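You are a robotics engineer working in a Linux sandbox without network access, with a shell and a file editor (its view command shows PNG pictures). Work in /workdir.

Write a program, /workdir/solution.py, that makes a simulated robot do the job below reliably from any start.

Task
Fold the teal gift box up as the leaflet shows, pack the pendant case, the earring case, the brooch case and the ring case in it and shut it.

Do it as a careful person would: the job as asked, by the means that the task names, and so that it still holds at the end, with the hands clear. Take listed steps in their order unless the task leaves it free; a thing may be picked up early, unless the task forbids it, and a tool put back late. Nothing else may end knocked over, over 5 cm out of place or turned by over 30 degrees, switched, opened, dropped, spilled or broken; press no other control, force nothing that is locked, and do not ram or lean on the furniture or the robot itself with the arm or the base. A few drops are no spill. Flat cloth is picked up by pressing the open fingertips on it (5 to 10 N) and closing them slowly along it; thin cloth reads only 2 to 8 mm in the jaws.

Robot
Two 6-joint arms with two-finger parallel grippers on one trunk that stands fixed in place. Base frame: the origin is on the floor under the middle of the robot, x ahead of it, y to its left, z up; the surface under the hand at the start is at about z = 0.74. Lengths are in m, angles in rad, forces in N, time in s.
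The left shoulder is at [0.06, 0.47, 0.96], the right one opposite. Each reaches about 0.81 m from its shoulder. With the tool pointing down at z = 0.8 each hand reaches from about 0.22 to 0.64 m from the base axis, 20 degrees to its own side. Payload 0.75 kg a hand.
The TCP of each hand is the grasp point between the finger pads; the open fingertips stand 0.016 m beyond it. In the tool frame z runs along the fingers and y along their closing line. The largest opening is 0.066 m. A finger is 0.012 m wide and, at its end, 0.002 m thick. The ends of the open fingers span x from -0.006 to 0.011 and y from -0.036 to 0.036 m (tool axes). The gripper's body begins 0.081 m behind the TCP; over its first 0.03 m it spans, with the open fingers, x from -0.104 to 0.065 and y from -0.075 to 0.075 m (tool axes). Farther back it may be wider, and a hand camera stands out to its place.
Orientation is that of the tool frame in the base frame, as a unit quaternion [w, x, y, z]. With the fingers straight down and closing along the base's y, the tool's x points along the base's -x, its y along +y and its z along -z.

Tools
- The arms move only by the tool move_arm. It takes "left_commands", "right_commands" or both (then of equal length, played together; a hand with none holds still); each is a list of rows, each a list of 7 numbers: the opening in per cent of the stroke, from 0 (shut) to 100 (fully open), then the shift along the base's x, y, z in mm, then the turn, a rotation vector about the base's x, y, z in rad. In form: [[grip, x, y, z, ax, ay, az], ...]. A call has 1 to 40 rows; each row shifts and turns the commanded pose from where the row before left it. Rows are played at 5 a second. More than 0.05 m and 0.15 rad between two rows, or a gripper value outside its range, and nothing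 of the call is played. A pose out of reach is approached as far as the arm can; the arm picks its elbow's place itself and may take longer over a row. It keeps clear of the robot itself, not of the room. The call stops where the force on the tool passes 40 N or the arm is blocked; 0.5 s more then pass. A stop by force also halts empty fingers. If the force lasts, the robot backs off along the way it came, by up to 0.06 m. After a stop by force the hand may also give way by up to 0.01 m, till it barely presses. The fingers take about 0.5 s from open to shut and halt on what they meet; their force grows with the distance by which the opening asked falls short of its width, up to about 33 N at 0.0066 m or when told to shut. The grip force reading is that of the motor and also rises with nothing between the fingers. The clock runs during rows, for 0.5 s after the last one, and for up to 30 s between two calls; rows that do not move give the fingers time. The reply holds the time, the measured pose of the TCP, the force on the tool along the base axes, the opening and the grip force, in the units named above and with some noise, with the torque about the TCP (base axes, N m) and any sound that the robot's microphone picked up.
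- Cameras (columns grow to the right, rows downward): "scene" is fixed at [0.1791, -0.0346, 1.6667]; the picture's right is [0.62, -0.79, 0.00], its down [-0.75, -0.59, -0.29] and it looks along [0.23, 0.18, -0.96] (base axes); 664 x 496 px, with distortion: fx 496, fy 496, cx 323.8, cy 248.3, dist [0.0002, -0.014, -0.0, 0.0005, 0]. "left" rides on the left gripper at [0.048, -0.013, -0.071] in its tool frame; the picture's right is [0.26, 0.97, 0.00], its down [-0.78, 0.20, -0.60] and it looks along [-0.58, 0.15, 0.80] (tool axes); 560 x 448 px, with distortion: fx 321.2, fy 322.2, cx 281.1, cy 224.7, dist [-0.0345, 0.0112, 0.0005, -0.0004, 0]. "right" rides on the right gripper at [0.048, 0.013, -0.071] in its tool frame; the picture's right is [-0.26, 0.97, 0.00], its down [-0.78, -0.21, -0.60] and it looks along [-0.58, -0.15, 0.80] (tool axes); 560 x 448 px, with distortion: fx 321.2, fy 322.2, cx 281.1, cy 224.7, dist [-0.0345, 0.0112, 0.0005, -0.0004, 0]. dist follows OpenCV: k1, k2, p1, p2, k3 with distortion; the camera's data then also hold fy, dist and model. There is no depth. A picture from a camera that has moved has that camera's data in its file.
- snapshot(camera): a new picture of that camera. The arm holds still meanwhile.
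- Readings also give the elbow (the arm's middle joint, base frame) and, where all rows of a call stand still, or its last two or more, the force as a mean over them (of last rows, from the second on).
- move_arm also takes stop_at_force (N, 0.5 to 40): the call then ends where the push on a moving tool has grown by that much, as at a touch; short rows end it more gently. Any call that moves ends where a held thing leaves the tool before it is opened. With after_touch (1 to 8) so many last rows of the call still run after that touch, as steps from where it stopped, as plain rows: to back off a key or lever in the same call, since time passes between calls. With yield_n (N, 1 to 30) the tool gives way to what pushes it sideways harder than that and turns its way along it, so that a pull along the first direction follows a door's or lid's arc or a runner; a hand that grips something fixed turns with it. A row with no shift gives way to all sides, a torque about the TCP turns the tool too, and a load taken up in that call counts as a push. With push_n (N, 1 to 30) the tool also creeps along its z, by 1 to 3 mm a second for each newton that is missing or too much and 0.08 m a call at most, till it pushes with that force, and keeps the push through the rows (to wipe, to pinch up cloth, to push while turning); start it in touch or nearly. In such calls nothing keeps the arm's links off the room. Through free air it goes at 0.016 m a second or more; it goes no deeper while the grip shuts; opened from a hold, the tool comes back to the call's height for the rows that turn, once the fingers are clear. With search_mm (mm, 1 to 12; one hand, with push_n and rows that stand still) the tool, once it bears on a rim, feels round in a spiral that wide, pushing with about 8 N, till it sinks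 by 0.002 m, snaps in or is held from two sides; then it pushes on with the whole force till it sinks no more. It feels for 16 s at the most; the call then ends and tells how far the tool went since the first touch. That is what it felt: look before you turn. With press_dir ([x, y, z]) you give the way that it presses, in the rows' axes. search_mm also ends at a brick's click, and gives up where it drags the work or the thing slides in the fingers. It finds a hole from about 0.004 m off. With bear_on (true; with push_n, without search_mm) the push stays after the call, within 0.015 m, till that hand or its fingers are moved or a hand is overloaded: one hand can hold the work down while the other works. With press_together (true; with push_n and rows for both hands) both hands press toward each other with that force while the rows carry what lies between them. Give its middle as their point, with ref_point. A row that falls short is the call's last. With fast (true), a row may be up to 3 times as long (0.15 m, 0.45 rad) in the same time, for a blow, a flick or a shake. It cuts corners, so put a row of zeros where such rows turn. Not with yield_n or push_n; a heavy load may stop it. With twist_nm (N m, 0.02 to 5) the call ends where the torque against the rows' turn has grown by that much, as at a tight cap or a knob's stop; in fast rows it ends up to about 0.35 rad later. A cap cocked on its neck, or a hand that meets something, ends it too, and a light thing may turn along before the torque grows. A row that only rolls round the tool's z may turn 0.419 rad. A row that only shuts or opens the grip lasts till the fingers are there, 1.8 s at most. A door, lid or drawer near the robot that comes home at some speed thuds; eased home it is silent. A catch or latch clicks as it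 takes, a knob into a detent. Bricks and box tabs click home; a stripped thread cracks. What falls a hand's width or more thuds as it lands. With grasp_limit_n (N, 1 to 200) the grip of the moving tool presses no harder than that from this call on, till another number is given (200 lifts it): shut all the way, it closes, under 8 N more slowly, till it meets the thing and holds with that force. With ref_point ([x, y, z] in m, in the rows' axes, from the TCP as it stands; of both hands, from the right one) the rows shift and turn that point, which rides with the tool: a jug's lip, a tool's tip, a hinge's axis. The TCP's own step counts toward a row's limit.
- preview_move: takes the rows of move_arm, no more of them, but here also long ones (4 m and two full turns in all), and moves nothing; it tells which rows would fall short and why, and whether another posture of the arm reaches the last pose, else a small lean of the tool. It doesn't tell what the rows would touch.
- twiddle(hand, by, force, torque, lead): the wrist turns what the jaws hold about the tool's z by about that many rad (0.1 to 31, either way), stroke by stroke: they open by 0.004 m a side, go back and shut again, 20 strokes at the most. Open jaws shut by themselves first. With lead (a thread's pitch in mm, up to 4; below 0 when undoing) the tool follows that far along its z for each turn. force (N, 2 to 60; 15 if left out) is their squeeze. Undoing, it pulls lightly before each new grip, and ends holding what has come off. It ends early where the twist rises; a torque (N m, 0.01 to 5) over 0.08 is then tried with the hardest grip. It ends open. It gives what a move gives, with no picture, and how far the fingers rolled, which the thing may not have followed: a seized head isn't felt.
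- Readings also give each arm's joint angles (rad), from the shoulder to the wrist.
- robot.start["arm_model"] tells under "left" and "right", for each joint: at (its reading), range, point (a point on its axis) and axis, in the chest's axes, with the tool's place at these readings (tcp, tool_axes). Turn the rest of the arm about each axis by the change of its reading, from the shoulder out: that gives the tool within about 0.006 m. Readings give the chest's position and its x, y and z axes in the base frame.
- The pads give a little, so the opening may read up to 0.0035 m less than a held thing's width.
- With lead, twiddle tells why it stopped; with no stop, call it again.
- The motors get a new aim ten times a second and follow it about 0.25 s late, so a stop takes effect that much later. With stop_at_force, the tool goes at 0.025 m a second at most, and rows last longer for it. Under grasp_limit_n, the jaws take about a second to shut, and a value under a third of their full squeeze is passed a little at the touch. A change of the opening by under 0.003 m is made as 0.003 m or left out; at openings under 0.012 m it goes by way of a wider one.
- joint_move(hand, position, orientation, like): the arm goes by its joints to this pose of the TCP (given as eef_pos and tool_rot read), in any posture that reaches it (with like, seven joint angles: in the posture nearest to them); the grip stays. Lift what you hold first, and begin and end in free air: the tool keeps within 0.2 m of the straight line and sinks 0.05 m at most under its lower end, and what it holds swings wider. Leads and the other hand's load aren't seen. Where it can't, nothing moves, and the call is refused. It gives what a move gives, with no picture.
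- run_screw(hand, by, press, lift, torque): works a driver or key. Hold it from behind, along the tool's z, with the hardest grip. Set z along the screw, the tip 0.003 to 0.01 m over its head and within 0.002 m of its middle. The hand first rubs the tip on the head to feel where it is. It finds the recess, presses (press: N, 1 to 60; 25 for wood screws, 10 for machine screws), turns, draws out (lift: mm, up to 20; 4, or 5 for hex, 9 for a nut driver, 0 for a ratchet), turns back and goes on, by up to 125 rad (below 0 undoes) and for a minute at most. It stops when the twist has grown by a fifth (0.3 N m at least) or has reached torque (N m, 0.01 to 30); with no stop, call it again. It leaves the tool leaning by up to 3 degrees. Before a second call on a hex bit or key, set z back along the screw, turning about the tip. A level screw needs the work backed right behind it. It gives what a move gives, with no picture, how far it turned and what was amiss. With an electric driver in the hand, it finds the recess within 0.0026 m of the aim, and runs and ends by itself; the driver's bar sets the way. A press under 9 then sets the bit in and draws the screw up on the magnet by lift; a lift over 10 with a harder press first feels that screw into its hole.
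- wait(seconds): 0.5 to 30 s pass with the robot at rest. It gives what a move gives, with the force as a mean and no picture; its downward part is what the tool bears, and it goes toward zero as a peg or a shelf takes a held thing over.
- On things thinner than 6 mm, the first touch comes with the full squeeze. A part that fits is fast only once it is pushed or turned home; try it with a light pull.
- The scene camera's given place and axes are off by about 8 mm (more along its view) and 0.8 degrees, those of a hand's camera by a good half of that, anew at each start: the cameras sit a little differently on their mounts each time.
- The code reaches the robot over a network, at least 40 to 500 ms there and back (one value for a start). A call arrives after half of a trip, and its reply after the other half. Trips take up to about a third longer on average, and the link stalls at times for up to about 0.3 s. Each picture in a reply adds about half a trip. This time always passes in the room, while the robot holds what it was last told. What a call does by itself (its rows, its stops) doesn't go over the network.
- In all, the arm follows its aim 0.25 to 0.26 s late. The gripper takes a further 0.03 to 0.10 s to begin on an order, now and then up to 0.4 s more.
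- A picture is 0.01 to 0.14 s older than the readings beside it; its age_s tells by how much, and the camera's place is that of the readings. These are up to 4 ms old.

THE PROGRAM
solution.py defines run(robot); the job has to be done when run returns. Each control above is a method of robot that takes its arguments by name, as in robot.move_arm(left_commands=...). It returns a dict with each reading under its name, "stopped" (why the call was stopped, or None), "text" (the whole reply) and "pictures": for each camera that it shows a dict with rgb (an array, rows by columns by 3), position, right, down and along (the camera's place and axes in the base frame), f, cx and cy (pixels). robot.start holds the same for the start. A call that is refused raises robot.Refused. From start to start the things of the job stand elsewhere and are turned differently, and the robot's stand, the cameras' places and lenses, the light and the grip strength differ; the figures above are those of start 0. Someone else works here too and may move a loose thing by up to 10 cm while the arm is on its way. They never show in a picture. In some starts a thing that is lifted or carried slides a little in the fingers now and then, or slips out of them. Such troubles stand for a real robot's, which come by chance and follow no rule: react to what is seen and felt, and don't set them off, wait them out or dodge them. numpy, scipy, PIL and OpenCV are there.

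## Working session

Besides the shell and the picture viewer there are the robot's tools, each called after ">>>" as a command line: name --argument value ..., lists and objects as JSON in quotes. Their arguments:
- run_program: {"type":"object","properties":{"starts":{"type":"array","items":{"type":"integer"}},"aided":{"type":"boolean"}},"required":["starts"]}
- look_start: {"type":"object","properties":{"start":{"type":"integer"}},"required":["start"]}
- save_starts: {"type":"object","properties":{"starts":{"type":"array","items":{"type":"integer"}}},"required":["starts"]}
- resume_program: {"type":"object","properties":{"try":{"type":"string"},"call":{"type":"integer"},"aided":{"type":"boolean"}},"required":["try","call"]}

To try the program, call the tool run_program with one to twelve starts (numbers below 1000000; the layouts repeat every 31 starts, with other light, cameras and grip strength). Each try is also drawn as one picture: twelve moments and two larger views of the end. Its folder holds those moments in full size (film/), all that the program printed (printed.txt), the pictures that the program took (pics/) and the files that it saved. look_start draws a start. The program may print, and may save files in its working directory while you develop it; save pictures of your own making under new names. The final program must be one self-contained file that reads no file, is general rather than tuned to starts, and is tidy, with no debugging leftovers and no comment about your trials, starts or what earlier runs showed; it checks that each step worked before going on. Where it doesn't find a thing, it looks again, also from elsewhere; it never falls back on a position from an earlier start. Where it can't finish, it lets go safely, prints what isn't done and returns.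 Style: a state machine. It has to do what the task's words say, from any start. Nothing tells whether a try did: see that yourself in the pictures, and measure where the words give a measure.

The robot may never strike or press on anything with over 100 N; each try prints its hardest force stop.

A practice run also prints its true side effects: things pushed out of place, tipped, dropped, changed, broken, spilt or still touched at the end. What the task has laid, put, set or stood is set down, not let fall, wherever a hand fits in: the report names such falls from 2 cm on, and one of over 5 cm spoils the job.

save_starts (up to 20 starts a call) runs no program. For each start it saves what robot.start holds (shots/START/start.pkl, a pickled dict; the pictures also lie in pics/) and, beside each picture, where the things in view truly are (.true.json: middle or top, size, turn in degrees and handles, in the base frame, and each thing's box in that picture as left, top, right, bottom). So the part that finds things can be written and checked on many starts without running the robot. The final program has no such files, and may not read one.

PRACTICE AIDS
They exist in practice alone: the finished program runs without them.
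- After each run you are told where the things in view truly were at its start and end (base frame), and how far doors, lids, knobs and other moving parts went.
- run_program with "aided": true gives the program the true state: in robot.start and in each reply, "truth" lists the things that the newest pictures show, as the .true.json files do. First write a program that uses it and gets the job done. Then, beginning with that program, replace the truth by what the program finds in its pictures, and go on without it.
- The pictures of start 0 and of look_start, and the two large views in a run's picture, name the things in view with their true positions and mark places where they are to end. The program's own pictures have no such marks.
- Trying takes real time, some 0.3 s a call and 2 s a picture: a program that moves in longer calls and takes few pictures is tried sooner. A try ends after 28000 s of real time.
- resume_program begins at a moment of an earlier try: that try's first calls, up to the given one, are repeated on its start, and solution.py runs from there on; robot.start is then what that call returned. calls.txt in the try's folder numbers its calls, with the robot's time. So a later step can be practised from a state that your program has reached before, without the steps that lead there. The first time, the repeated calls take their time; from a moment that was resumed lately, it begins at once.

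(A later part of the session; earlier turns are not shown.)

```bash
cd /workdir && ls && wc -l src/*.py dev.py && cat mk.sh && cat src/a_geom.py
```

```text
L
LL
__pycache__
an_fric.py
calib_arm.py
calib_shape.py
dev.py
dev0.py
dev1.py
dry.py
e1.py
e10.py
e11.py
e12.py
e13.py
e14.py
e15.py
e16.py
e17.py
e18.py
e19.py
e2.py
e20.py
e21.py
e22.py
e3.py
e4.py
e5.py
e6.py
e7.py
e8.py
e9.py
ex.py
kin.py
lay.py
lib.py
mk.sh
mont.py
pics
runs
shots
solution.py
src
src_old1
src_old2
start0
t.py
t1.py
t10.py
t11.py
t12.py
t13.py
t14.py
t15.py
t16.py
t17.py
t2.py
t3.py
t4.py
t5.py
t6.py
t7.py
t8.py
t9.py
tv.py
v
x0.py
   334 src/a_geom.py
   410 src/b_vision.py
   246 src/c_motion.py
   280 src/d_plan.py
   233 src/e_strokes.py
   217 src/f_acts.py
   337 src/g_steps.py
   129 src/h_job.py
   119 dev.py
  2305 total
#!/bin/bash
cd /workdir; cat src/[a-z]_*.py dev.py "$@" > solution.py; python3 -m py_compile solution.py
from collections import Counter, namedtuple
from functools import partial
from itertools import combinations, product

import cv2
import numpy as np
from scipy.ndimage import binary_dilation, map_coordinates
from scipy.spatial import ConvexHull, cKDTree
from scipy.spatial.distance import cdist
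from scipy.spatial.transform import Rotation

MM = 0.001
DEG = np.pi / 180
TABLE_Z = 0.74
EX, EY, EZ = np.eye(3)
DOWN = np.diag([-1.0, 1.0, -1.0])          # fingers straight down, closing along y


# ---------------------------------------------------------------- rigid frames

def unit(v):
    v = np.asarray(v, float)
    return v / np.linalg.norm(v, axis=-1, keepdims=True)


def radial(angle):
    return np.array([np.cos(angle), np.sin(angle), 0.0])


def turn(rotvec):
    return cv2.Rodrigues(np.asarray(rotvec, float))[0]


def rotvec_of(rot):
    return Rotation.from_matrix(rot).as_rotvec()


def frame(rot=None, pos=(0, 0, 0)):
    out = np.eye(4)
    if rot is not None:
        out[:3, :3] = rot
    out[:3, 3] = pos
    return out


def inverse(pose):
    return frame(pose[:3, :3].T, -pose[:3, :3].T @ pose[:3, 3])


def carry(pose, points):
    return np.asarray(points, float) @ pose[:3, :3].T + pose[:3, 3]


def placed(place):
    """The frame of a thing on the table at (x, y, yaw), or of each of many."""
    place = np.asarray(place, float)
    out = np.zeros(place.shape[:-1] + (4, 4)) + frame(pos=(0, 0, TABLE_Z))
    out[..., :2, 3] = place[..., :2]
    out[..., 0, 0] = out[..., 1, 1] = np.cos(place[..., 2])
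    out[..., 1, 0], out[..., 0, 1] = np.sin(place[..., 2]), -np.sin(place[..., 2])
    return out


def place_of(pose):
    return np.array([*pose[:2, 3], np.arctan2(pose[1, 0], pose[0, 0])])


def spread_over(frames, points):
    """Points of one frame, for each of many places of that frame."""
    return points @ np.swapaxes(frames[:, :3, :3], 1, 2) + frames[:, None, :3, 3]


def swing(point, rotvec):
    """The motion that turns about an axis through a point."""
    rot = turn(rotvec)
    return frame(rot, point - rot @ point)


def shifted(pose, shift):
    return frame(pose[:3, :3], pose[:3, 3] + shift)


def between(a, b, share):
    rot = turn(share * rotvec_of(b[:3, :3] @ a[:3, :3].T)) @ a[:3, :3]
    return frame(rot, a[:3, 3] + share * (b[:3, 3] - a[:3, 3]))


def gap(a, b):
    """Distance and angle from one pose to another."""
    return np.linalg.norm(b[:3, 3] - a[:3, 3]), np.linalg.norm(rotvec_of(b[:3, :3] @ a[:3, :3].T))


def wrap(angle):
    return (angle + np.pi) % (2 * np.pi) - np.pi


# ---------------------------------------------------------------- the arms

class Chain:
    """Kinematics of one arm, with the small errors that set it apart from its readings.

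    The errors are: six joint offsets, a shift of the shoulder, two link lengths and two sags.
    """

    ERRORS = np.array([0.03] * 6 + [0.003] * 3 + [0.001] * 2 + [0.0005] * 2)
    UPPER = np.array([0.05955, 0.0, 0.3])
    FORE, HAND, REACH = 0.3, 0.1998, 0.597
    EASY = np.array([-3.054, -1.815, 0.4, -3.054, 0.15, -3.054])
    HIGH = np.array([3.054, 1.221, 3.106, 3.054, 2.199, 3.054])

    def __init__(self, side):
        self.sign = -1 if side == "left" else 1
        self.shoulder = np.array([0.06, -0.47 * self.sign, 0.96])

    def links(self, q, errors=None):
        """The tool's pose, the joints' axes and a point on each of them."""
        shoulder, upper, fore, s = self.shoulder, self.UPPER, self.FORE, self.sign
        if errors is not None:
            q = q + errors[:6]
            q[1:3] += errors[11:13] * self.weight_torques(q)
            shoulder, upper, fore = shoulder + errors[6:9], upper + errors[9] * EZ, fore + errors[10]
        waist = turn(s * q[0] * EZ)
        elbow = shoulder + waist @ turn(q[1] * EY) @ upper
        arm = waist @ turn((q[1] + q[2]) * EY)
        wrist = elbow + fore * arm[:, 2]
        rolled = arm @ turn(s * q[3] * EZ)
        tool = rolled @ turn(q[4] * EY) @ turn(s * q[5] * EZ)
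        axes = np.array([s * EZ, waist[:, 1], waist[:, 1], s * arm[:, 2], rolled[:, 1], s * tool[:, 2]])
        points = np.array([shoulder, shoulder, elbow, wrist, wrist, wrist])
        return frame(tool, wrist + self.HAND * tool[:, 2]), axes, points

    def pose(self, q, errors=None):
        return self.links(q, errors)[0]

    def weight_torques(self, q):
        """Roughly what the arm's own weight puts on shoulder and elbow, in N m."""
        upper = 0.05955 * np.cos(q[1]) + 0.3 * np.sin(q[1])
        slope = q[1] + q[2]
        hand = np.sin(slope) * np.cos(q[4]) + np.cos(slope) * np.sin(q[4]) * np.cos(q[3])
        elbow = 3.6 * np.sin(slope) + 0.58 * hand
        return np.array([21.2 * upper + elbow, elbow])

    def joints(self, pose, errors=None):
        """The joint readings at which the tool has this pose (or each of many); NaN where it is out of reach."""
        q, aim = self._solve(pose), pose
        for _ in range(3 if errors is not None else 0):
            if np.isfinite(q).all():
                aim = aim @ inverse(self.pose(q, errors)) @ pose
                q = self._solve(aim)
        return q

    def _solve(self, pose):
        x, y, z = np.moveaxis(pose[..., :3, 3] - self.HAND * pose[..., :3, 2] - self.shoulder, -1, 0)
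        upper, crank = np.linalg.norm(self.UPPER), np.arctan2(self.UPPER[0], self.UPPER[2])
        cos_bend = (x * x + y * y + z * z - upper ** 2 - self.FORE ** 2) / (2 * upper * self.FORE)
        bend, heading = np.arccos(np.where(abs(cos_bend) <= 1, cos_bend, np.nan)), np.arctan2(y, x)
        lean = np.arctan2(np.hypot(x, y), z) - np.arctan2(self.FORE * np.sin(bend), upper + self.FORE * cos_bend)
        cos, sin = (f(np.stack([heading, lean + bend]))[..., None] for f in (np.cos, np.sin))
        out = cos[0] * pose[..., 0, :3] + sin[0] * pose[..., 1, :3]
        across = cos[0] * pose[..., 1, :3] - sin[0] * pose[..., 0, :3]
        under, along = cos[1] * out - sin[1] * pose[..., 2, :3], sin[1] * out + cos[1] * pose[..., 2, :3]
        s = self.sign
        return np.stack([s * heading, lean - crank, bend + crank, s * np.arctan2(across[..., 2], under[..., 2]),
                         np.arccos(np.clip(along[..., 2], -1, 1)), s * np.arctan2(along[..., 1], -along[..., 0])], -1)

    def room(self, q):
        """How far a posture (or each of many) is from the joint limits, a stretched elbow and a straight wrist."""
        return np.nan_to_num(np.minimum(q - self.EASY, self.HIGH - q).min(axis=-1), nan=-1.0)


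STROKE = 0.066
TIP = np.array([4.0, 0.0, 16.0]) * MM      # the middle of the shut fingertips in the tool frame


def finger_hull(side, opening):
    """Corners of one finger in the tool frame; side is +1 or -1 along the closing line."""
    rings = [(16, -1, 9, 0, 2), (-36, -22, 21, 5, 23), (-58, -29, 32, 7, 26), (-75, -22, 24, 7, 26)]
    return np.array([(x * MM, side * (opening / 2 + y * MM), z * MM)
                     for z, x0, x1, y0, y1 in rings for x in (x0, x1) for y in (y0, y1)])


def block(x0, x1, y0, y1, z0, z1):
    return np.array([(x, y, z) for x in (x0, x1) for y in (y0, y1) for z in (z0, z1)]) * MM


PALM = [block(-35, 32, -76, 76, -110, -74), block(-32, 32, -30, 30, -200, -110),
        block(-106, -30, -24, 24, -135, -80), block(30, 66, -26, 26, -100, -62)]
PLATFORM = block(-100, 182, -600, 600, 700, 824)


# ---------------------------------------------------------------- the box
# Box frame: origin under the middle of the floor, x to the right side, y to the lid, z up.

CARD = 3.0 * MM


class Panel:
    """A flat piece of the blank: its hinge and its convex parts, as they lie before folding.

    A part is a list of corners in mm, anticlockwise. A third entry marks an edge that is not a cut.
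    """

    def __init__(self, parent, pivot, axis, *parts, holes=()):
        self.parent = parent
        self.pivot = np.array([pivot[0] * MM, pivot[1] * MM, CARD / 2])
        self.axis = np.array([axis[0], axis[1], 0.0])
        self.parts, self.holes = parts, holes


def mirrored(part):
    marks = [corner[2:] for corner in part]
    return [(-part[i][0], part[i][1], *marks[i - 1]) for i in reversed(range(len(part)))]


def blank_panels():
    slot = [(29, -62.2), (65.6, -62.2), (65.6, -57.5), (29, -57.5)]
    tab = [(32, -155.8), (63, -155.8), (64.5, -152.9, 1), (30.5, -152.9)]
    panels = {
        "floor": Panel(None, (0, 0), (0, 0), [(-86.4, -66.6, 1), (86.4, -66.6, 1), (86.4, 66.6, 1), (-86.4, 66.6, 1)],
                       holes=(slot, mirrored(slot))),
        "front": Panel("floor", (0, -66.6), (-1, 0),
                       [(-86.8, -106.7, 1), (86.8, -106.7), (86.8, -66.6, 1), (-86.8, -66.6)]),
        "top": Panel("front", (0, -106.7), (-1, 0),
                     [(-85, -113.5, 1), (85, -113.5), (85, -106.7, 1), (-85, -106.7)]),
        "inner": Panel("top", (0, -113.5), (-1, 0),
                       [(-80.6, -152.9), (80.6, -152.9), (83.7, -113.5, 1), (-83.7, -113.5)], tab, mirrored(tab)),
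        "back": Panel("floor", (0, 66.6), (1, 0), [(-86.6, 66.6, 1), (86.6, 66.6), (86.6, 106.8, 1), (-86.6, 106.8)]),
        "lid": Panel("back", (0, 106.8), (1, 0),
                     [(-81.8, 106.8, 1), (81.8, 106.8, 1), (81.8, 230.1, 1), (-81.8, 230.1, 1)]),
        "flap": Panel("lid", (0, 230.1), (1, 0), [(-77.3, 230.1, 1), (77.3, 230.1), (65.9, 261.6), (-65.9, 261.6)]),
    }
    side = [(86.4, -66), (126.5, -66), (126.5, 63.2), (86.4, 63.2, 1)]
    front_ear = [(89.5, -116.6), (114.4, -116.6), (124.5, -96.6), (124.5, -63.2, 1), (89.5, -63.2)]
    back_ear = [(89.5, 63.2, 1), (124.5, 63.2), (124.5, 89.8), (114.6, 109.5), (89.5, 109.5)]
    wing = [(81.8, 111), (88, 112.3), (95, 116.5), (102, 124.5), (108.3, 135), (114, 147), (114, 210.6),
            (81.8, 223.2, 1)]
    for name, s, copy in (("right", 1, list), ("left", -1, mirrored)):
        panels[name + " side"] = Panel("floor", (s * 86.4, 0), (0, -s), copy(side))
        panels[name + " front ear"] = Panel(name + " side", (0, -63.2), (-1, 0), copy(front_ear))
        panels[name + " back ear"] = Panel(name + " side", (0, 63.2), (1, 0), copy(back_ear))
        panels[name + " wing"] = Panel("lid", (s * 81.8, 179), (0, -s), copy(wing))
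    return panels


PANELS = blank_panels()
CREASES = [name for name in PANELS if name != "floor"]


def panel_frames(floor, angles):
    """For each panel, the motion from the flat blank to where it is now."""
    frames = {"floor": floor}
    for name in CREASES:
        panel = PANELS[name]
        frames[name] = frames[panel.parent] @ swing(panel.pivot, panel.axis * angles.get(name, 0.0))
    return frames


def hinged_on(name):
    """The creases between the floor and this panel."""
    return [] if name == "floor" else hinged_on(PANELS[name].parent) + [name]


def borne_by(creases):
    """The panels that move with any of these creases."""
    return [name for name in CREASES if set(creases) & set(hinged_on(name))]


class Solid:
    """A convex slab of the blank as half-spaces, with points along its edges."""

    def __init__(self, panel, part, hole=False):
        self.panel = panel
        self.corners = np.array([corner[:2] for corner in part]) * MM
        ahead = np.roll(self.corners, -1, axis=0) - self.corners
        out = unit(np.c_[ahead[:, 1], -ahead[:, 0], np.zeros(len(part))])
        self.normals = np.r_[[EZ, -EZ], out]
        self.offsets = np.r_[CARD + hole * 1e-4, 0.0, (out[:, :2] * self.corners).sum(axis=1)]
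        self.teal = np.array([not hole] * 2 + [len(corner) > 2 for corner in part])
        self.vertices = np.array([(*corner, z) for z in (0, CARD) for corner in self.corners])
        points, tangents = [], []
        for start, step in zip(self.corners, ahead):
            length = np.linalg.norm(step)
            count = int((length - 3 * MM) / (4 * MM))
            for share in 0.5 + (np.arange(count) - (count - 1) / 2) * 4 * MM / length:
                for z in (CARD,) if hole else (0.0, CARD):
                    points.append((*(start + share * step), z))
                    tangents.append((*(step / length), 0.0))
        self.points, self.tangents = np.reshape(points, (-1, 3)), np.reshape(tangents, (-1, 3))
        spans = zip(self.corners.min(axis=0), self.corners.max(axis=0))
        grid = np.array([(*spot, 0) for spot in product(*(np.arange(low, high, 9 * MM)[1:] for low, high in spans))])
        grid = grid.reshape(-1, 3)
        within = grid[(grid @ self.normals.T <= self.offsets).all(axis=1)]
        self.cloud = np.r_[within, self.points[::4], self.vertices[:len(part)]] + CARD / 2 * EZ


SOLIDS = ([Solid(name, part) for name, panel in PANELS.items() for part in panel.parts]
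          + [Solid("floor", part, hole=True) for part in PANELS["floor"].holes])
OUTLINE_ENDS = np.cumsum([len(solid.corners) for solid in SOLIDS])[:-1]


def cast(frames, origin, rays, solids=SOLIDS):
    """For each ray: the depth of the first hit on the blank, and whether that spot is teal."""
    depth, teal = np.full(len(rays), np.inf), np.zeros(len(rays), bool)
    for solid in solids:
        pose = frames[solid.panel]
        normals = solid.normals @ pose[:3, :3].T
        slope = rays @ normals.T
        reach = (solid.offsets + normals @ (pose[:3, 3] - origin)) / np.where(abs(slope) < 1e-9, 1e-9, slope)
        entry = np.where(slope <= -1e-9, reach, -np.inf)
        first = entry.max(axis=1)
        hit = (first < np.where(slope > -1e-9, reach, np.inf).min(axis=1)) & (first > 0) & (first < depth)
        depth[hit], teal[hit] = first[hit], solid.teal[entry[hit].argmax(axis=1)]
    return depth, teal


# ---------------------------------------------------------------- the cases
# A case's frame: origin under its middle, x along its length.

CASES = {"pendant case": np.array([27, 20]) * MM, "earring case": np.array([23, 18]) * MM,
         "brooch case": np.array([25, 18]) * MM, "ring case": np.array([18, 18]) * MM}       # half sizes
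CASE_FOOT, CASE_TOP = 3.5 * MM, 20.5 * MM  # over the table, on the tray as on the floor of the box
INSIDE = np.array([75, 50]) * MM           # half the space that the shut lid's wings and flap leave free
INSIDE_MIDDLE = np.array([0, 1.6]) * MM


def case_points(name, pose):
    """Points all over the top and the foot of a case that has this frame."""
    shares = np.linspace(-1, 1, 9)
    return carry(pose, [(*(CASES[name] * (x, y)), z) for x, y, z in product(shares, shares, (CASE_FOOT, CASE_TOP))])


def lies_inside(name, pose):
    """Whether a case with this frame in the box frame is within the box's free space."""
    return (abs(case_points(name, pose)[:, :2] - INSIDE_MIDDLE) < INSIDE).all()
```

```bash
cd /workdir && cat src/b_vision.py
```

```text
# ---------------------------------------------------------------- pictures

class Picture:
    """A picture with the lens distortion taken out, and the arm's joints when it was taken."""

    def __init__(self, camera, data, joints, openings):
        self.camera, self.joints, self.openings = camera, joints, openings
        self.focal = np.array([data["f"], data.get("fy", data["f"])])
        self.centre = np.array([data["cx"], data["cy"]])
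        axes = Rotation.from_matrix(np.array([data["right"], data["down"], data["along"]], float).T)
        self.given = frame(axes.as_matrix(), data["position"])
        lens = np.array([[self.focal[0], 0, self.centre[0]], [0, self.focal[1], self.centre[1]], [0, 0, 1]])
        self.height, self.width = data["rgb"].shape[:2]
        maps = cv2.initUndistortRectifyMap(lens, np.array(data.get("dist", np.zeros(5)), float), None, lens,
                                           (self.width, self.height), cv2.CV_32FC1)
        rgb = cv2.remap(np.asarray(data["rgb"], np.float32), *maps, cv2.INTER_LINEAR, borderMode=cv2.BORDER_REPLICATE)
        self.rgb = cv2.GaussianBlur(rgb, (0, 0), 0.7)
        red, green, blue = np.moveaxis(self.rgb, 2, 0)
        self.teal = green - 1.1 * red - np.maximum(0, blue - 1.15 * green)
        self.is_teal = (green > 1.45 * red + 4) & (green > 0.78 * blue) & (blue > 0.6 * green)
        share = self.teal / (green + 8)
        self.level, usual = np.median(np.c_[self.teal[self.is_teal], share[self.is_teal]].tolist() or [(30, 0.6)], axis=0)
        self.evidence = np.where(self.is_teal, np.clip(4 * share / usual - 2.4, -1, 1), -1)

    def pixels(self, pose, points):
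        """Where points fall in the picture from this camera pose, and their depths."""
        local = carry(inverse(pose), points)
        return local[:, :2] / np.maximum(local[:, 2:], 1e-3) * self.focal + self.centre, local[:, 2]

    def rays(self, pose, pixels):
        """Directions through pixels, scaled to a depth of one."""
        return np.c_[(pixels - self.centre) / self.focal, np.ones(len(pixels))] @ pose[:3, :3].T

    def inside(self, pixels, margin=3):
        return ((pixels > margin) & (pixels < (self.width - 1 - margin, self.height - 1 - margin))).all(axis=1)

    def at(self, image, pixels):
        index = np.clip(np.round(pixels), 0, (self.width - 1, self.height - 1)).astype(int)
        return image[index[..., 1], index[..., 0]]

    def slopes(self, pose, points, across):
        """How far each point's pixel moves along `across` per metre that the point moves."""
        local = carry(inverse(pose), points)
        weighed = across * self.focal / local[:, 2:]
        return np.c_[weighed, -(weighed * local[:, :2]).sum(axis=1) / local[:, 2]] @ pose[:3, :3].T

    def falling_edges(self, image, pixels, across, reach, least):
        """Where the image falls most steeply along `across`, near each pixel, and if it does at all."""
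        steps = np.arange(-np.ceil(reach.max()) - 1.5, np.ceil(reach.max()) + 1.6, 0.5)
        spots = pixels[:, None] + steps[None, :, None] * across[:, None]
        profile = map_coordinates(image, [spots[..., 1], spots[..., 0]], order=1, mode="nearest")
        fall, steps = profile[:, :-4] - profile[:, 4:], steps[2:-2]
        peak = (fall[:, 1:-1] >= fall[:, :-2]) & (fall[:, 1:-1] > fall[:, 2:])
        off = abs(steps[1:-1]) / reach[:, None]
        merit = np.where(peak & (off <= 1), np.sqrt(np.maximum(fall[:, 1:-1], 0)) * (1 - 0.6 * off), 0)
        best, row = merit.argmax(axis=1) + 1, np.arange(len(pixels))
        before, top, after = fall[row, best - 1], fall[row, best], fall[row, best + 1]
        offset = steps[best] + 0.25 * np.clip((before - after) / np.minimum(before - 2 * top + after, -1e-3), -1, 1)
        return offset, (merit.max(axis=1) > 0) & (top > least)


# ---------------------------------------------------------------- what is believed of the world

class Belief:
    """A joint estimate of the arms' and cameras' errors and of the box's place and creases."""

    MOUNT = np.array([0.003, 0.003, 0.007] + [0.006] * 3)
    SCENE = np.array([0.01] * 3 + [0.015] * 3)
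    COARSE = 6                                 # pixels to one cell of a silhouette
    JITTER = np.array([0.0002] * 3 + [0.001] * 3)
    # Lines on a fingertip's outline: a point, a direction, a length and the way into the finger.
    TIP_LINES = [((1.0, -0.05, 16.0), (1, 0.006, 0), 6, (0, 0.7, -0.7)),
                 ((-1.48, 0.0, 14.0), (-0.346, 0.092, -1), 14, (0.7, 0.7, 0)),
                 ((9.26, 2.24, 14.0), (0.21, 0.41, -1), 14, (-0.7, -0.7, 0))]

    def __init__(self):
        self.chains = {side: Chain(side) for side in ("left", "right")}
        blocks = [("left", Chain.ERRORS), ("right", Chain.ERRORS), ("left camera", self.MOUNT),
                  ("right camera", self.MOUNT), ("scene camera", self.SCENE), ("jitter", self.JITTER),
                  ("place", [0.02, 0.02, 0.1]), ("lift", [1e-4, 3e-4, 3e-4]), ("creases", [1e-3] * len(CREASES))]
        ends = np.cumsum([len(spread) for _, spread in blocks])
        self.part = {name: np.arange(end - len(spread), end) for (name, spread), end in zip(blocks, ends)}
        self.part.update({name: self.part["creases"][i:i + 1] for i, name in enumerate(CREASES)})
        self.mean = np.zeros(ends[-1])
        self.cov = np.diag(np.concatenate([spread for _, spread in blocks]) ** 2)
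        self.packed = {}                       # the frames of the cases in the box, in the box frame

    def __getitem__(self, name):
        return self.mean[self.part[name]]

    def angle(self, name):
        return float(self[name][0])

    def spread(self, name):
        return np.sqrt(np.diag(self.cov)[self.part[name]])

    def guess(self, name, value, spread):
        """Forget what was known of one part."""
        index = self.part[name]
        self.cov[index, :] = self.cov[:, index] = 0
        self.mean[index], self.cov[index, index] = value, np.square(spread)

    def loosen(self, name, spread):
        self.cov[self.part[name], self.part[name]] += np.square(spread)

    def box(self):
        (x, y, yaw), (z, pitch, roll) = self["place"], self["lift"]
        return frame(turn([pitch, roll, 0]) @ turn(yaw * EZ), (x, y, TABLE_Z + z))

    def angles(self):
        return dict(zip(CREASES, self["creases"]))

    def frames(self):
        return panel_frames(self.box(), self.angles())

    def tool(self, side, q):
        return self.chains[side].pose(q, self[side])

    def camera(self, picture):
        pose, side = picture.given, picture.camera
        error, jitter = self[side + " camera"], self["jitter"]
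        if side != "scene":
            q = picture.joints[side]
            pose = self.tool(side, q) @ inverse(self.chains[side].pose(q)) @ pose
        return pose @ frame(turn(error[3:] + jitter[3:]), error[:3] + jitter[:3])

    def _twists(self, pose_of, names):
        """How a pose moves with each of these parts: rows of (shift at the origin, turn)."""
        twists, base = np.zeros((len(self.mean), 6)), inverse(pose_of())
        for i in np.concatenate([self.part[name] for name in names]):
            self.mean[i] += 1e-6
            step = (pose_of() @ base - np.eye(4)) / 1e-6
            self.mean[i] -= 1e-6
            twists[i] = (*step[:3, 3], step[2, 1], step[0, 2], step[1, 0])
        return twists

    def hidden(self, picture, pose, margin, cases=True):
        """The pixels that the hands, the arms, the platform and the packed cases may cover."""
        mask, hulls = np.zeros((picture.height, picture.width), np.uint8), [PLATFORM]
        hulls += [points[ConvexHull(points).vertices]
                  for name, at in self.packed.items() if cases for points in [case_points(name, self.box() @ at)]]
        for side, q in picture.joints.items():
            tool, _, points = self.chains[side].links(q, self[side])
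            hulls += [carry(tool, finger_hull(s, picture.openings[side])) for s in (1, -1)]
            if side != picture.camera:
                cube = block(-35, 35, -35, 35, -35, 35)
                hulls += [carry(tool, part) for part in PALM]
                hulls += [np.r_[points[i] + cube, points[i + 1] + cube] for i in (1, 2)]
        for hull in hulls:
            dense = hull[:, None, None] + np.linspace(0, 1, 9)[:, None] * (hull - hull[:, None])[:, :, None]
            pixels, depth = picture.pixels(pose, dense.reshape(-1, 3))
            pixels = pixels[(depth > 0.012) & (abs(pixels) < 9000).all(axis=1)]
            if len(pixels) > 2:
                cv2.fillConvexPoly(mask, cv2.convexHull(pixels.astype(np.int32)), 1)
        return cv2.dilate(mask, np.ones((2 * margin + 1,) * 2, np.uint8)) > 0

    def box_edges(self, picture, hidden, without=()):
        """The borders of teal that should show in a picture, and how they move with the estimate."""
        pose, frames = self.camera(picture), self.frames()
        points = np.concatenate([carry(frames[s.panel], s.points) for s in SOLIDS])
        tangents = np.concatenate([s.tangents @ frames[s.panel][:3, :3].T for s in SOLIDS])
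        owners = np.concatenate([[s.panel] * len(s.points) for s in SOLIDS])
        pixels, depth = picture.pixels(pose, points)
        keep = np.flatnonzero((depth > 0.02) & picture.inside(pixels) & ~picture.at(hidden, pixels)
                              & ~np.isin(owners, without))
        points, owners, pixels, depth = points[keep], owners[keep], pixels[keep], depth[keep]
        along = picture.pixels(pose, points + MM * tangents[keep])[0] - pixels + 1e-9
        across = unit(along[:, ::-1] * (1, -1))
        (near, behind), (far, ahead) = (cast(frames, pose[:3, 3], picture.rays(pose, pixels + s * across))
                                        for s in (-0.3, 0.3))
        nearest = np.minimum(near, far)
        keep = (behind != ahead) & (abs(nearest - depth) < 2.5 * MM)
        across[ahead] *= -1
        points, owners, pixels, across = points[keep], owners[keep], pixels[keep], across[keep]
        slopes = picture.slopes(pose, points, across)
        screws = np.c_[slopes, np.cross(points, slopes)]
        moving = ["jitter", picture.camera + " camera"] + [picture.camera] * (picture.camera != "scene")
        twists = self._twists(self.box, ["place", "lift"]) - self._twists(lambda: self.camera(picture), moving)
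        jacobian = screws @ twists.T
        for name in CREASES:
            hinge = frames[name]
            axis, pivot = hinge[:3, :3] @ PANELS[name].axis, carry(hinge, PANELS[name].pivot)
            borne = np.isin(owners, borne_by([name]))
            jacobian[:, self.part[name][0]] = borne * (screws @ np.r_[np.cross(pivot, axis), axis])
        return pixels, across, jacobian

    def tip_edges(self, picture):
        """The outline of the camera's own fingertips, in the form that box_edges gives."""
        side, pose = picture.camera, self.camera(picture)
        tool = self.tool(side, picture.joints[side])
        rows = []
        for s in (1, -1):
            flip, root = np.array([1, s, 1]), s * picture.openings[side] / 2 * EY
            for start, way, length, inward in self.TIP_LINES:
                for step in np.linspace(0, length, 8):
                    point = root + (start + step * unit(way)) * flip * MM
                    rows.append([point, point + unit(way) * flip * MM, point + np.array(inward) * flip * MM])
        points = carry(tool, rows)
        pixels, ahead, within = (picture.pixels(pose, points[:, i])[0] for i in range(3))
        across = unit((ahead - pixels)[:, ::-1] * (1, -1))
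        across *= np.sign(((within - pixels) * across).sum(axis=1))[:, None]
        slopes = picture.slopes(pose, points[:, 0], across)
        twists = self._twists(lambda: self.camera(picture), [side + " camera"])
        return pixels, across, -np.c_[slopes, np.cross(points[:, 0], slopes)] @ twists.T

    def _fit(self, picture, image, edges, least, noise, rounds):
        """Pull the estimate onto the picture's edges. Returns the miss of each edge point, in pixels."""
        prior, known = self.mean.copy(), np.linalg.inv(self.cov)
        doubt, information = self.cov, known
        for i in range(rounds):
            pixels, across, jacobian = edges()
            if len(pixels) < 8:
                self.mean = prior
                return np.full(len(pixels), np.inf)
            sway = np.sqrt(np.einsum("ij,jk,ik->i", jacobian, self.cov, jacobian)) * 0.6 ** i
            sway = np.maximum(sway, np.sqrt(np.einsum("ij,jk,ik->i", jacobian, doubt, jacobian)))
            reach = np.clip(2.5 * sway + 2, 2.5, 35)
            offset, found = picture.falling_edges(image, pixels, across, reach, least)
            step = np.zeros(len(prior))
            for softness in (0.6, 0.4, 0.25, 0.2):
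                miss = (offset - jacobian @ step) / np.maximum(softness * reach, 0.6)
                weight = found / (1 + miss ** 2) ** 1.5 / (noise * np.maximum(1, reach / 6)) ** 2
                information = known + jacobian.T @ (jacobian * weight[:, None])
                step = np.linalg.solve(information, jacobian.T @ (weight * offset) + known @ (prior - self.mean))
            self.mean = self.mean + step
            doubt = np.linalg.inv(information)
        self.cov = (doubt + doubt.T) / 2
        return np.where(found, abs(offset - jacobian @ step), np.inf)

    def fit_tips(self, picture):
        """Learn from the fingertips how the hand's camera sits. Returns the share of them found."""
        self.guess("jitter", 0, self.JITTER)
        light = picture.rgb.max(axis=2)
        finger = np.percentile(light[picture.height // 2:], 20)
        light = 40 * np.log(np.minimum(light, 2.5 * finger + 25) + 10)
        miss = self._fit(picture, light, lambda: self.tip_edges(picture), 4, 1.0, 8)
        return np.mean(miss < 1.2)

    def fit_box(self, picture, without=()):
        """Learn from the box's edges, those of some panels left out; a picture that disagrees teaches nothing."""
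        before = self.mean.copy(), self.cov.copy()
        self.guess("jitter", 0, self.JITTER)
        hidden = self.hidden(picture, self.camera(picture), 7)
        miss = self._fit(picture, picture.teal, lambda: self.box_edges(picture, hidden, without), 0.12 * picture.level,
                         0.9, 8)
        pose, frames = self.camera(picture), self.frames()
        pixels = np.argwhere(~hidden[::8, ::8])[:, ::-1] * 8.0
        depth, teal = cast(frames, pose[:3, 3], picture.rays(pose, pixels))
        teal &= depth < cast(frames, pose[:3, 3], picture.rays(pose, pixels), [s for s in SOLIDS if s.panel in without])[0]
        self.quality = (miss < 1.3).sum(), len(miss), picture.at(picture.is_teal, pixels[teal]).sum() / max(teal.sum(), 1)
        if self.quality[0] >= max(20, 0.6 * len(miss)) and self.quality[2] > 0.85:
            return True
        self.mean, self.cov = before
        return False

    def scan(self, picture, creases):
        """The angles of some creases that best explain a picture, each with its lead in pixels over any far from it."""
        pose, box, angles = self.camera(picture), self.box(), self.angles()
        moving = [s for s in SOLIDS if s.panel in borne_by(creases)]
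        fine, coarse = np.arange(0, 136, 3) * DEG, np.arange(0, 91, 18) * DEG
        grid = list(product(*[coarse] * len(creases)))

        def frames(state):
            return panel_frames(box, {**angles, **dict(zip(creases, state))})

        swept = [carry(frames(state)[s.panel], s.vertices) for state in grid + [fine[-1:]] for s in moving]
        pixels = np.clip(picture.pixels(pose, np.concatenate(swept))[0], -4000, 4000)
        region = cv2.fillConvexPoly(np.zeros(picture.teal.shape, np.uint8), cv2.convexHull(pixels.astype(np.int32)), 1)
        pixels = np.argwhere((cv2.dilate(region, np.ones((9, 9), np.uint8)) > 0) & ~self.hidden(picture, pose, 7))[:, ::-1]
        stride = max(1.0, len(pixels) / 8000)
        pixels = pixels[np.random.default_rng(0).permutation(len(pixels))[:8000]]
        rays, evidence = picture.rays(pose, pixels), stride * picture.at(picture.evidence, pixels)
        behind, teal_behind = cast(self.frames(), pose[:3, 3], rays, [s for s in SOLIDS if s not in moving])

        def score(state):
            depth, teal = cast(frames(state), pose[:3, 3], rays, moving)
            return evidence @ np.where(depth < behind, teal, teal_behind)

        state, leads = list(max([[angles[name] for name in creases]] + grid, key=score)), {}
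        for i in list(range(len(creases))) * min(len(creases), 2):
            scores = np.array([score(state[:i] + [angle] + state[i + 1:]) for angle in fine])
            state[i] = fine[scores.argmax()]
            leads[creases[i]] = scores.max() - scores[abs(fine - state[i]) > 13 * DEG].max()
        return {name: (angle, leads[name]) for name, angle in zip(creases, state)}

    def outline_score(self, looks, place, angles):
        """How well the blank's silhouette covers the teal of some pictures and nothing else."""
        frames = panel_frames(placed(place), angles)
        corners = np.concatenate([carry(frames[s.panel], s.vertices[len(s.corners):]) for s in SOLIDS])
        score = 0.0
        for picture, pose, evidence in looks:
            pixels = np.clip(picture.pixels(pose, corners)[0], -4000, 4000) * (16 / self.COARSE) - 7
            mask = np.zeros(evidence.shape, np.uint8)
            for polygon in np.split(pixels.astype(np.int32), OUTLINE_ENDS):
                cv2.fillConvexPoly(mask, polygon, 1, shift=4)
            score += cv2.mean(evidence, mask)[0] * cv2.countNonZero(mask)
        return score

    def search(self, pictures, reach, creases=()):
        """Find a box that is too far from the estimate for its edges to be told apart."""
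        looks = []
        for picture in pictures:
            pose = self.camera(picture)
            evidence = np.where(picture.is_teal, 1.0, -1.0) * ~self.hidden(picture, pose, 4)
            looks.append((picture, pose, cv2.resize(evidence, None, fx=1 / self.COARSE, fy=1 / self.COARSE,
                                                    interpolation=cv2.INTER_AREA)))

        def score(state):
            return self.outline_score(looks, state[:3], {**self.angles(), **dict(zip(creases, state[3:]))})

        now = np.r_[self["place"], [self.angle(name) for name in creases]]
        steps = np.r_[0.025, 0.025, 15 * DEG, [20 * DEG] * len(creases)]
        counts = np.round(np.array([reach[0], reach[0], reach[1]]) / steps[:3]).astype(int)
        grid = [now + steps * np.r_[cell, np.zeros(len(creases))] for cell in product(*(range(-n, n + 1) for n in counts))]
        ends = []
        for state in sorted(grid, key=score)[-3:]:
            best = score(state)
            for size in (1, 0.5, 0.25, 0.12):
                for _ in range(8):
                    value, trial = max(((score(state + move), tuple(state + move))
                                        for move in np.r_[np.diag(steps), -np.diag(steps)] * size))
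                    if value <= best:
                        break
                    best, state = value, np.array(trial)
            ends.append((best, tuple(state)))
        state = max(ends)[1]
        self.guess("place", state[:3], [0.006, 0.006, 0.04])
        for name, angle in zip(creases, state[3:]):
            self.guess(name, angle, 6 * DEG)


def find_blank(belief, pictures):
    """The flat blank's place (x, y, yaw) from the teal in some pictures."""
    cell = 5 * MM
    xs, ys = np.meshgrid(np.arange(-0.1, 0.95, cell), np.arange(-0.5, 0.8, cell))
    ground = np.c_[xs.ravel(), ys.ravel(), np.full(xs.size, TABLE_Z + CARD)]
    votes, looks = np.zeros(xs.size), np.zeros(xs.size)
    for picture in pictures:
        pose = belief.camera(picture)
        pixels, depth = picture.pixels(pose, ground)
        teal = picture.at(picture.is_teal, pixels)
        dark = picture.at(picture.rgb.max(axis=2), pixels) < 0.45 * np.percentile(picture.rgb.max(axis=2), 75)
        seen = (depth > 0.05) & picture.inside(pixels) & (teal | ~dark)
        seen &= ~picture.at(belief.hidden(picture, pose, 4), pixels)
        votes += seen * np.where(teal, 1.0, -1.0)
        looks += seen
    evidence = (votes / np.maximum(looks, 1)).reshape(xs.shape).astype(np.float32)
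    half, best = 58, (-np.inf, None)
    for yaw in np.arange(0, 360, 3) * DEG:
        shape = np.zeros((2 * half + 1,) * 2, np.uint8)
        for solid in SOLIDS:
            corners = solid.corners @ turn(yaw * EZ)[:2, :2].T / cell + half
            cv2.fillConvexPoly(shape, np.round(corners * 16).astype(np.int32), 1, shift=4)
        template = 2.0 * shape - cv2.dilate(shape, np.ones((5, 5), np.uint8))
        match = cv2.matchTemplate(evidence, template.astype(np.float32), cv2.TM_CCORR) / abs(template).sum()
        row, column = np.unravel_index(match.argmax(), match.shape)
        if match[row, column] > best[0]:
            best = match[row, column], np.array([xs[0, column + half], ys[row + half, 0], wrap(yaw)])
    return best[1]


def case_colour(picture, name):
    """Where a picture has a case's colour, and a measure in which the case stands out from all around by one or more."""
    red, green, blue = np.moveaxis(np.log(picture.rgb + 4), 2, 0)
    light, warm, cool = green - np.percentile(green, 70), red - green, blue - green
    grey = (abs(warm) < 0.3) & (abs(cool + 0.08) < 0.25)
    return {"pendant case": (grey & (light < -0.45), -green / 0.6),
            "earring case": ((warm > 0.17) & (warm < 0.6) & (cool > -0.05), (warm + cool) / 0.4),
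            "brooch case": (grey & (light > -0.2), np.minimum(red, blue) / 0.2),
            "ring case": ((warm > 0.6) & (cool > -0.4), warm / 0.7)}[name]


def find_case(belief, picture, name, near, reach):
    """The place (x, y, yaw) of a case within reach of a point, and how well its outline shows there (0 to 1)."""
    pose, half = belief.camera(picture), CASES[name]
    hidden = belief.hidden(picture, pose, 4, cases=False)
    coloured, measure = case_colour(picture, name)
    coloured &= ~hidden
    normals = np.repeat([EX, -EX, EY, -EY], 6, axis=0)
    outline = (normals + np.tile(np.linspace(-0.8, 0.8, 6), 4)[:, None] * np.cross(EZ, normals)) * (*half, 0)

    def pixels(points):
        spots, depth = picture.pixels(pose, points.reshape(-1, 3))
        return spots.reshape(*points.shape[:-1], 2), (picture.inside(spots) & (depth > 0.03)).reshape(points.shape[:-1])

    def scores(places, band):
        frames = placed(places)
        inner, outer = (spread_over(frames, outline + s * band * normals + CASE_TOP * EZ) for s in (-1, 1))
        facing = ((outer - inner) * (pose[:3, 3] - outer)).sum(axis=2) > 0
        outer[facing, 2] -= CASE_TOP - CASE_FOOT
        (inner, shown), (outer, _) = pixels(inner), pixels(outer)
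        contrast = np.clip(picture.at(measure, inner) - picture.at(measure, outer), -0.3, 1)
        clear = shown & picture.at(coloured, inner) & ~picture.at(hidden, outer) & ~(
            picture.at(coloured, outer) & (contrast < 0.3))
        return (contrast * clear).mean(axis=1)

    steps = np.arange(-reach, reach, 3 * MM)
    spots = np.array(list(product(steps + near[0], steps + near[1], [TABLE_Z + CASE_TOP])))
    ring, shown = pixels(spots[:, None] + np.array([radial(angle) for angle in np.arange(8) * np.pi / 4]) * 13 * MM)
    spots = spots[(shown & picture.at(coloured, ring)).sum(axis=1) >= 5]
    if not len(spots):
        return None, 0.0
    trials = [np.c_[spots[:, :2], np.full(len(spots), yaw)] for yaw in np.arange(0, 180, 12) * DEG]
    score, place = max((values.max(), tuple(places[values.argmax()]))
                       for places in trials for values in [scores(places, 3.5 * MM)])
    places = place + np.array(list(product(range(-4, 5), repeat=3))) * (MM, MM, 2.5 * DEG)
    values = scores(places, 1.5 * MM) + scores(places, 3 * MM)
    return np.average(places, axis=0, weights=np.exp(20 * (values - values.max()))), score
```

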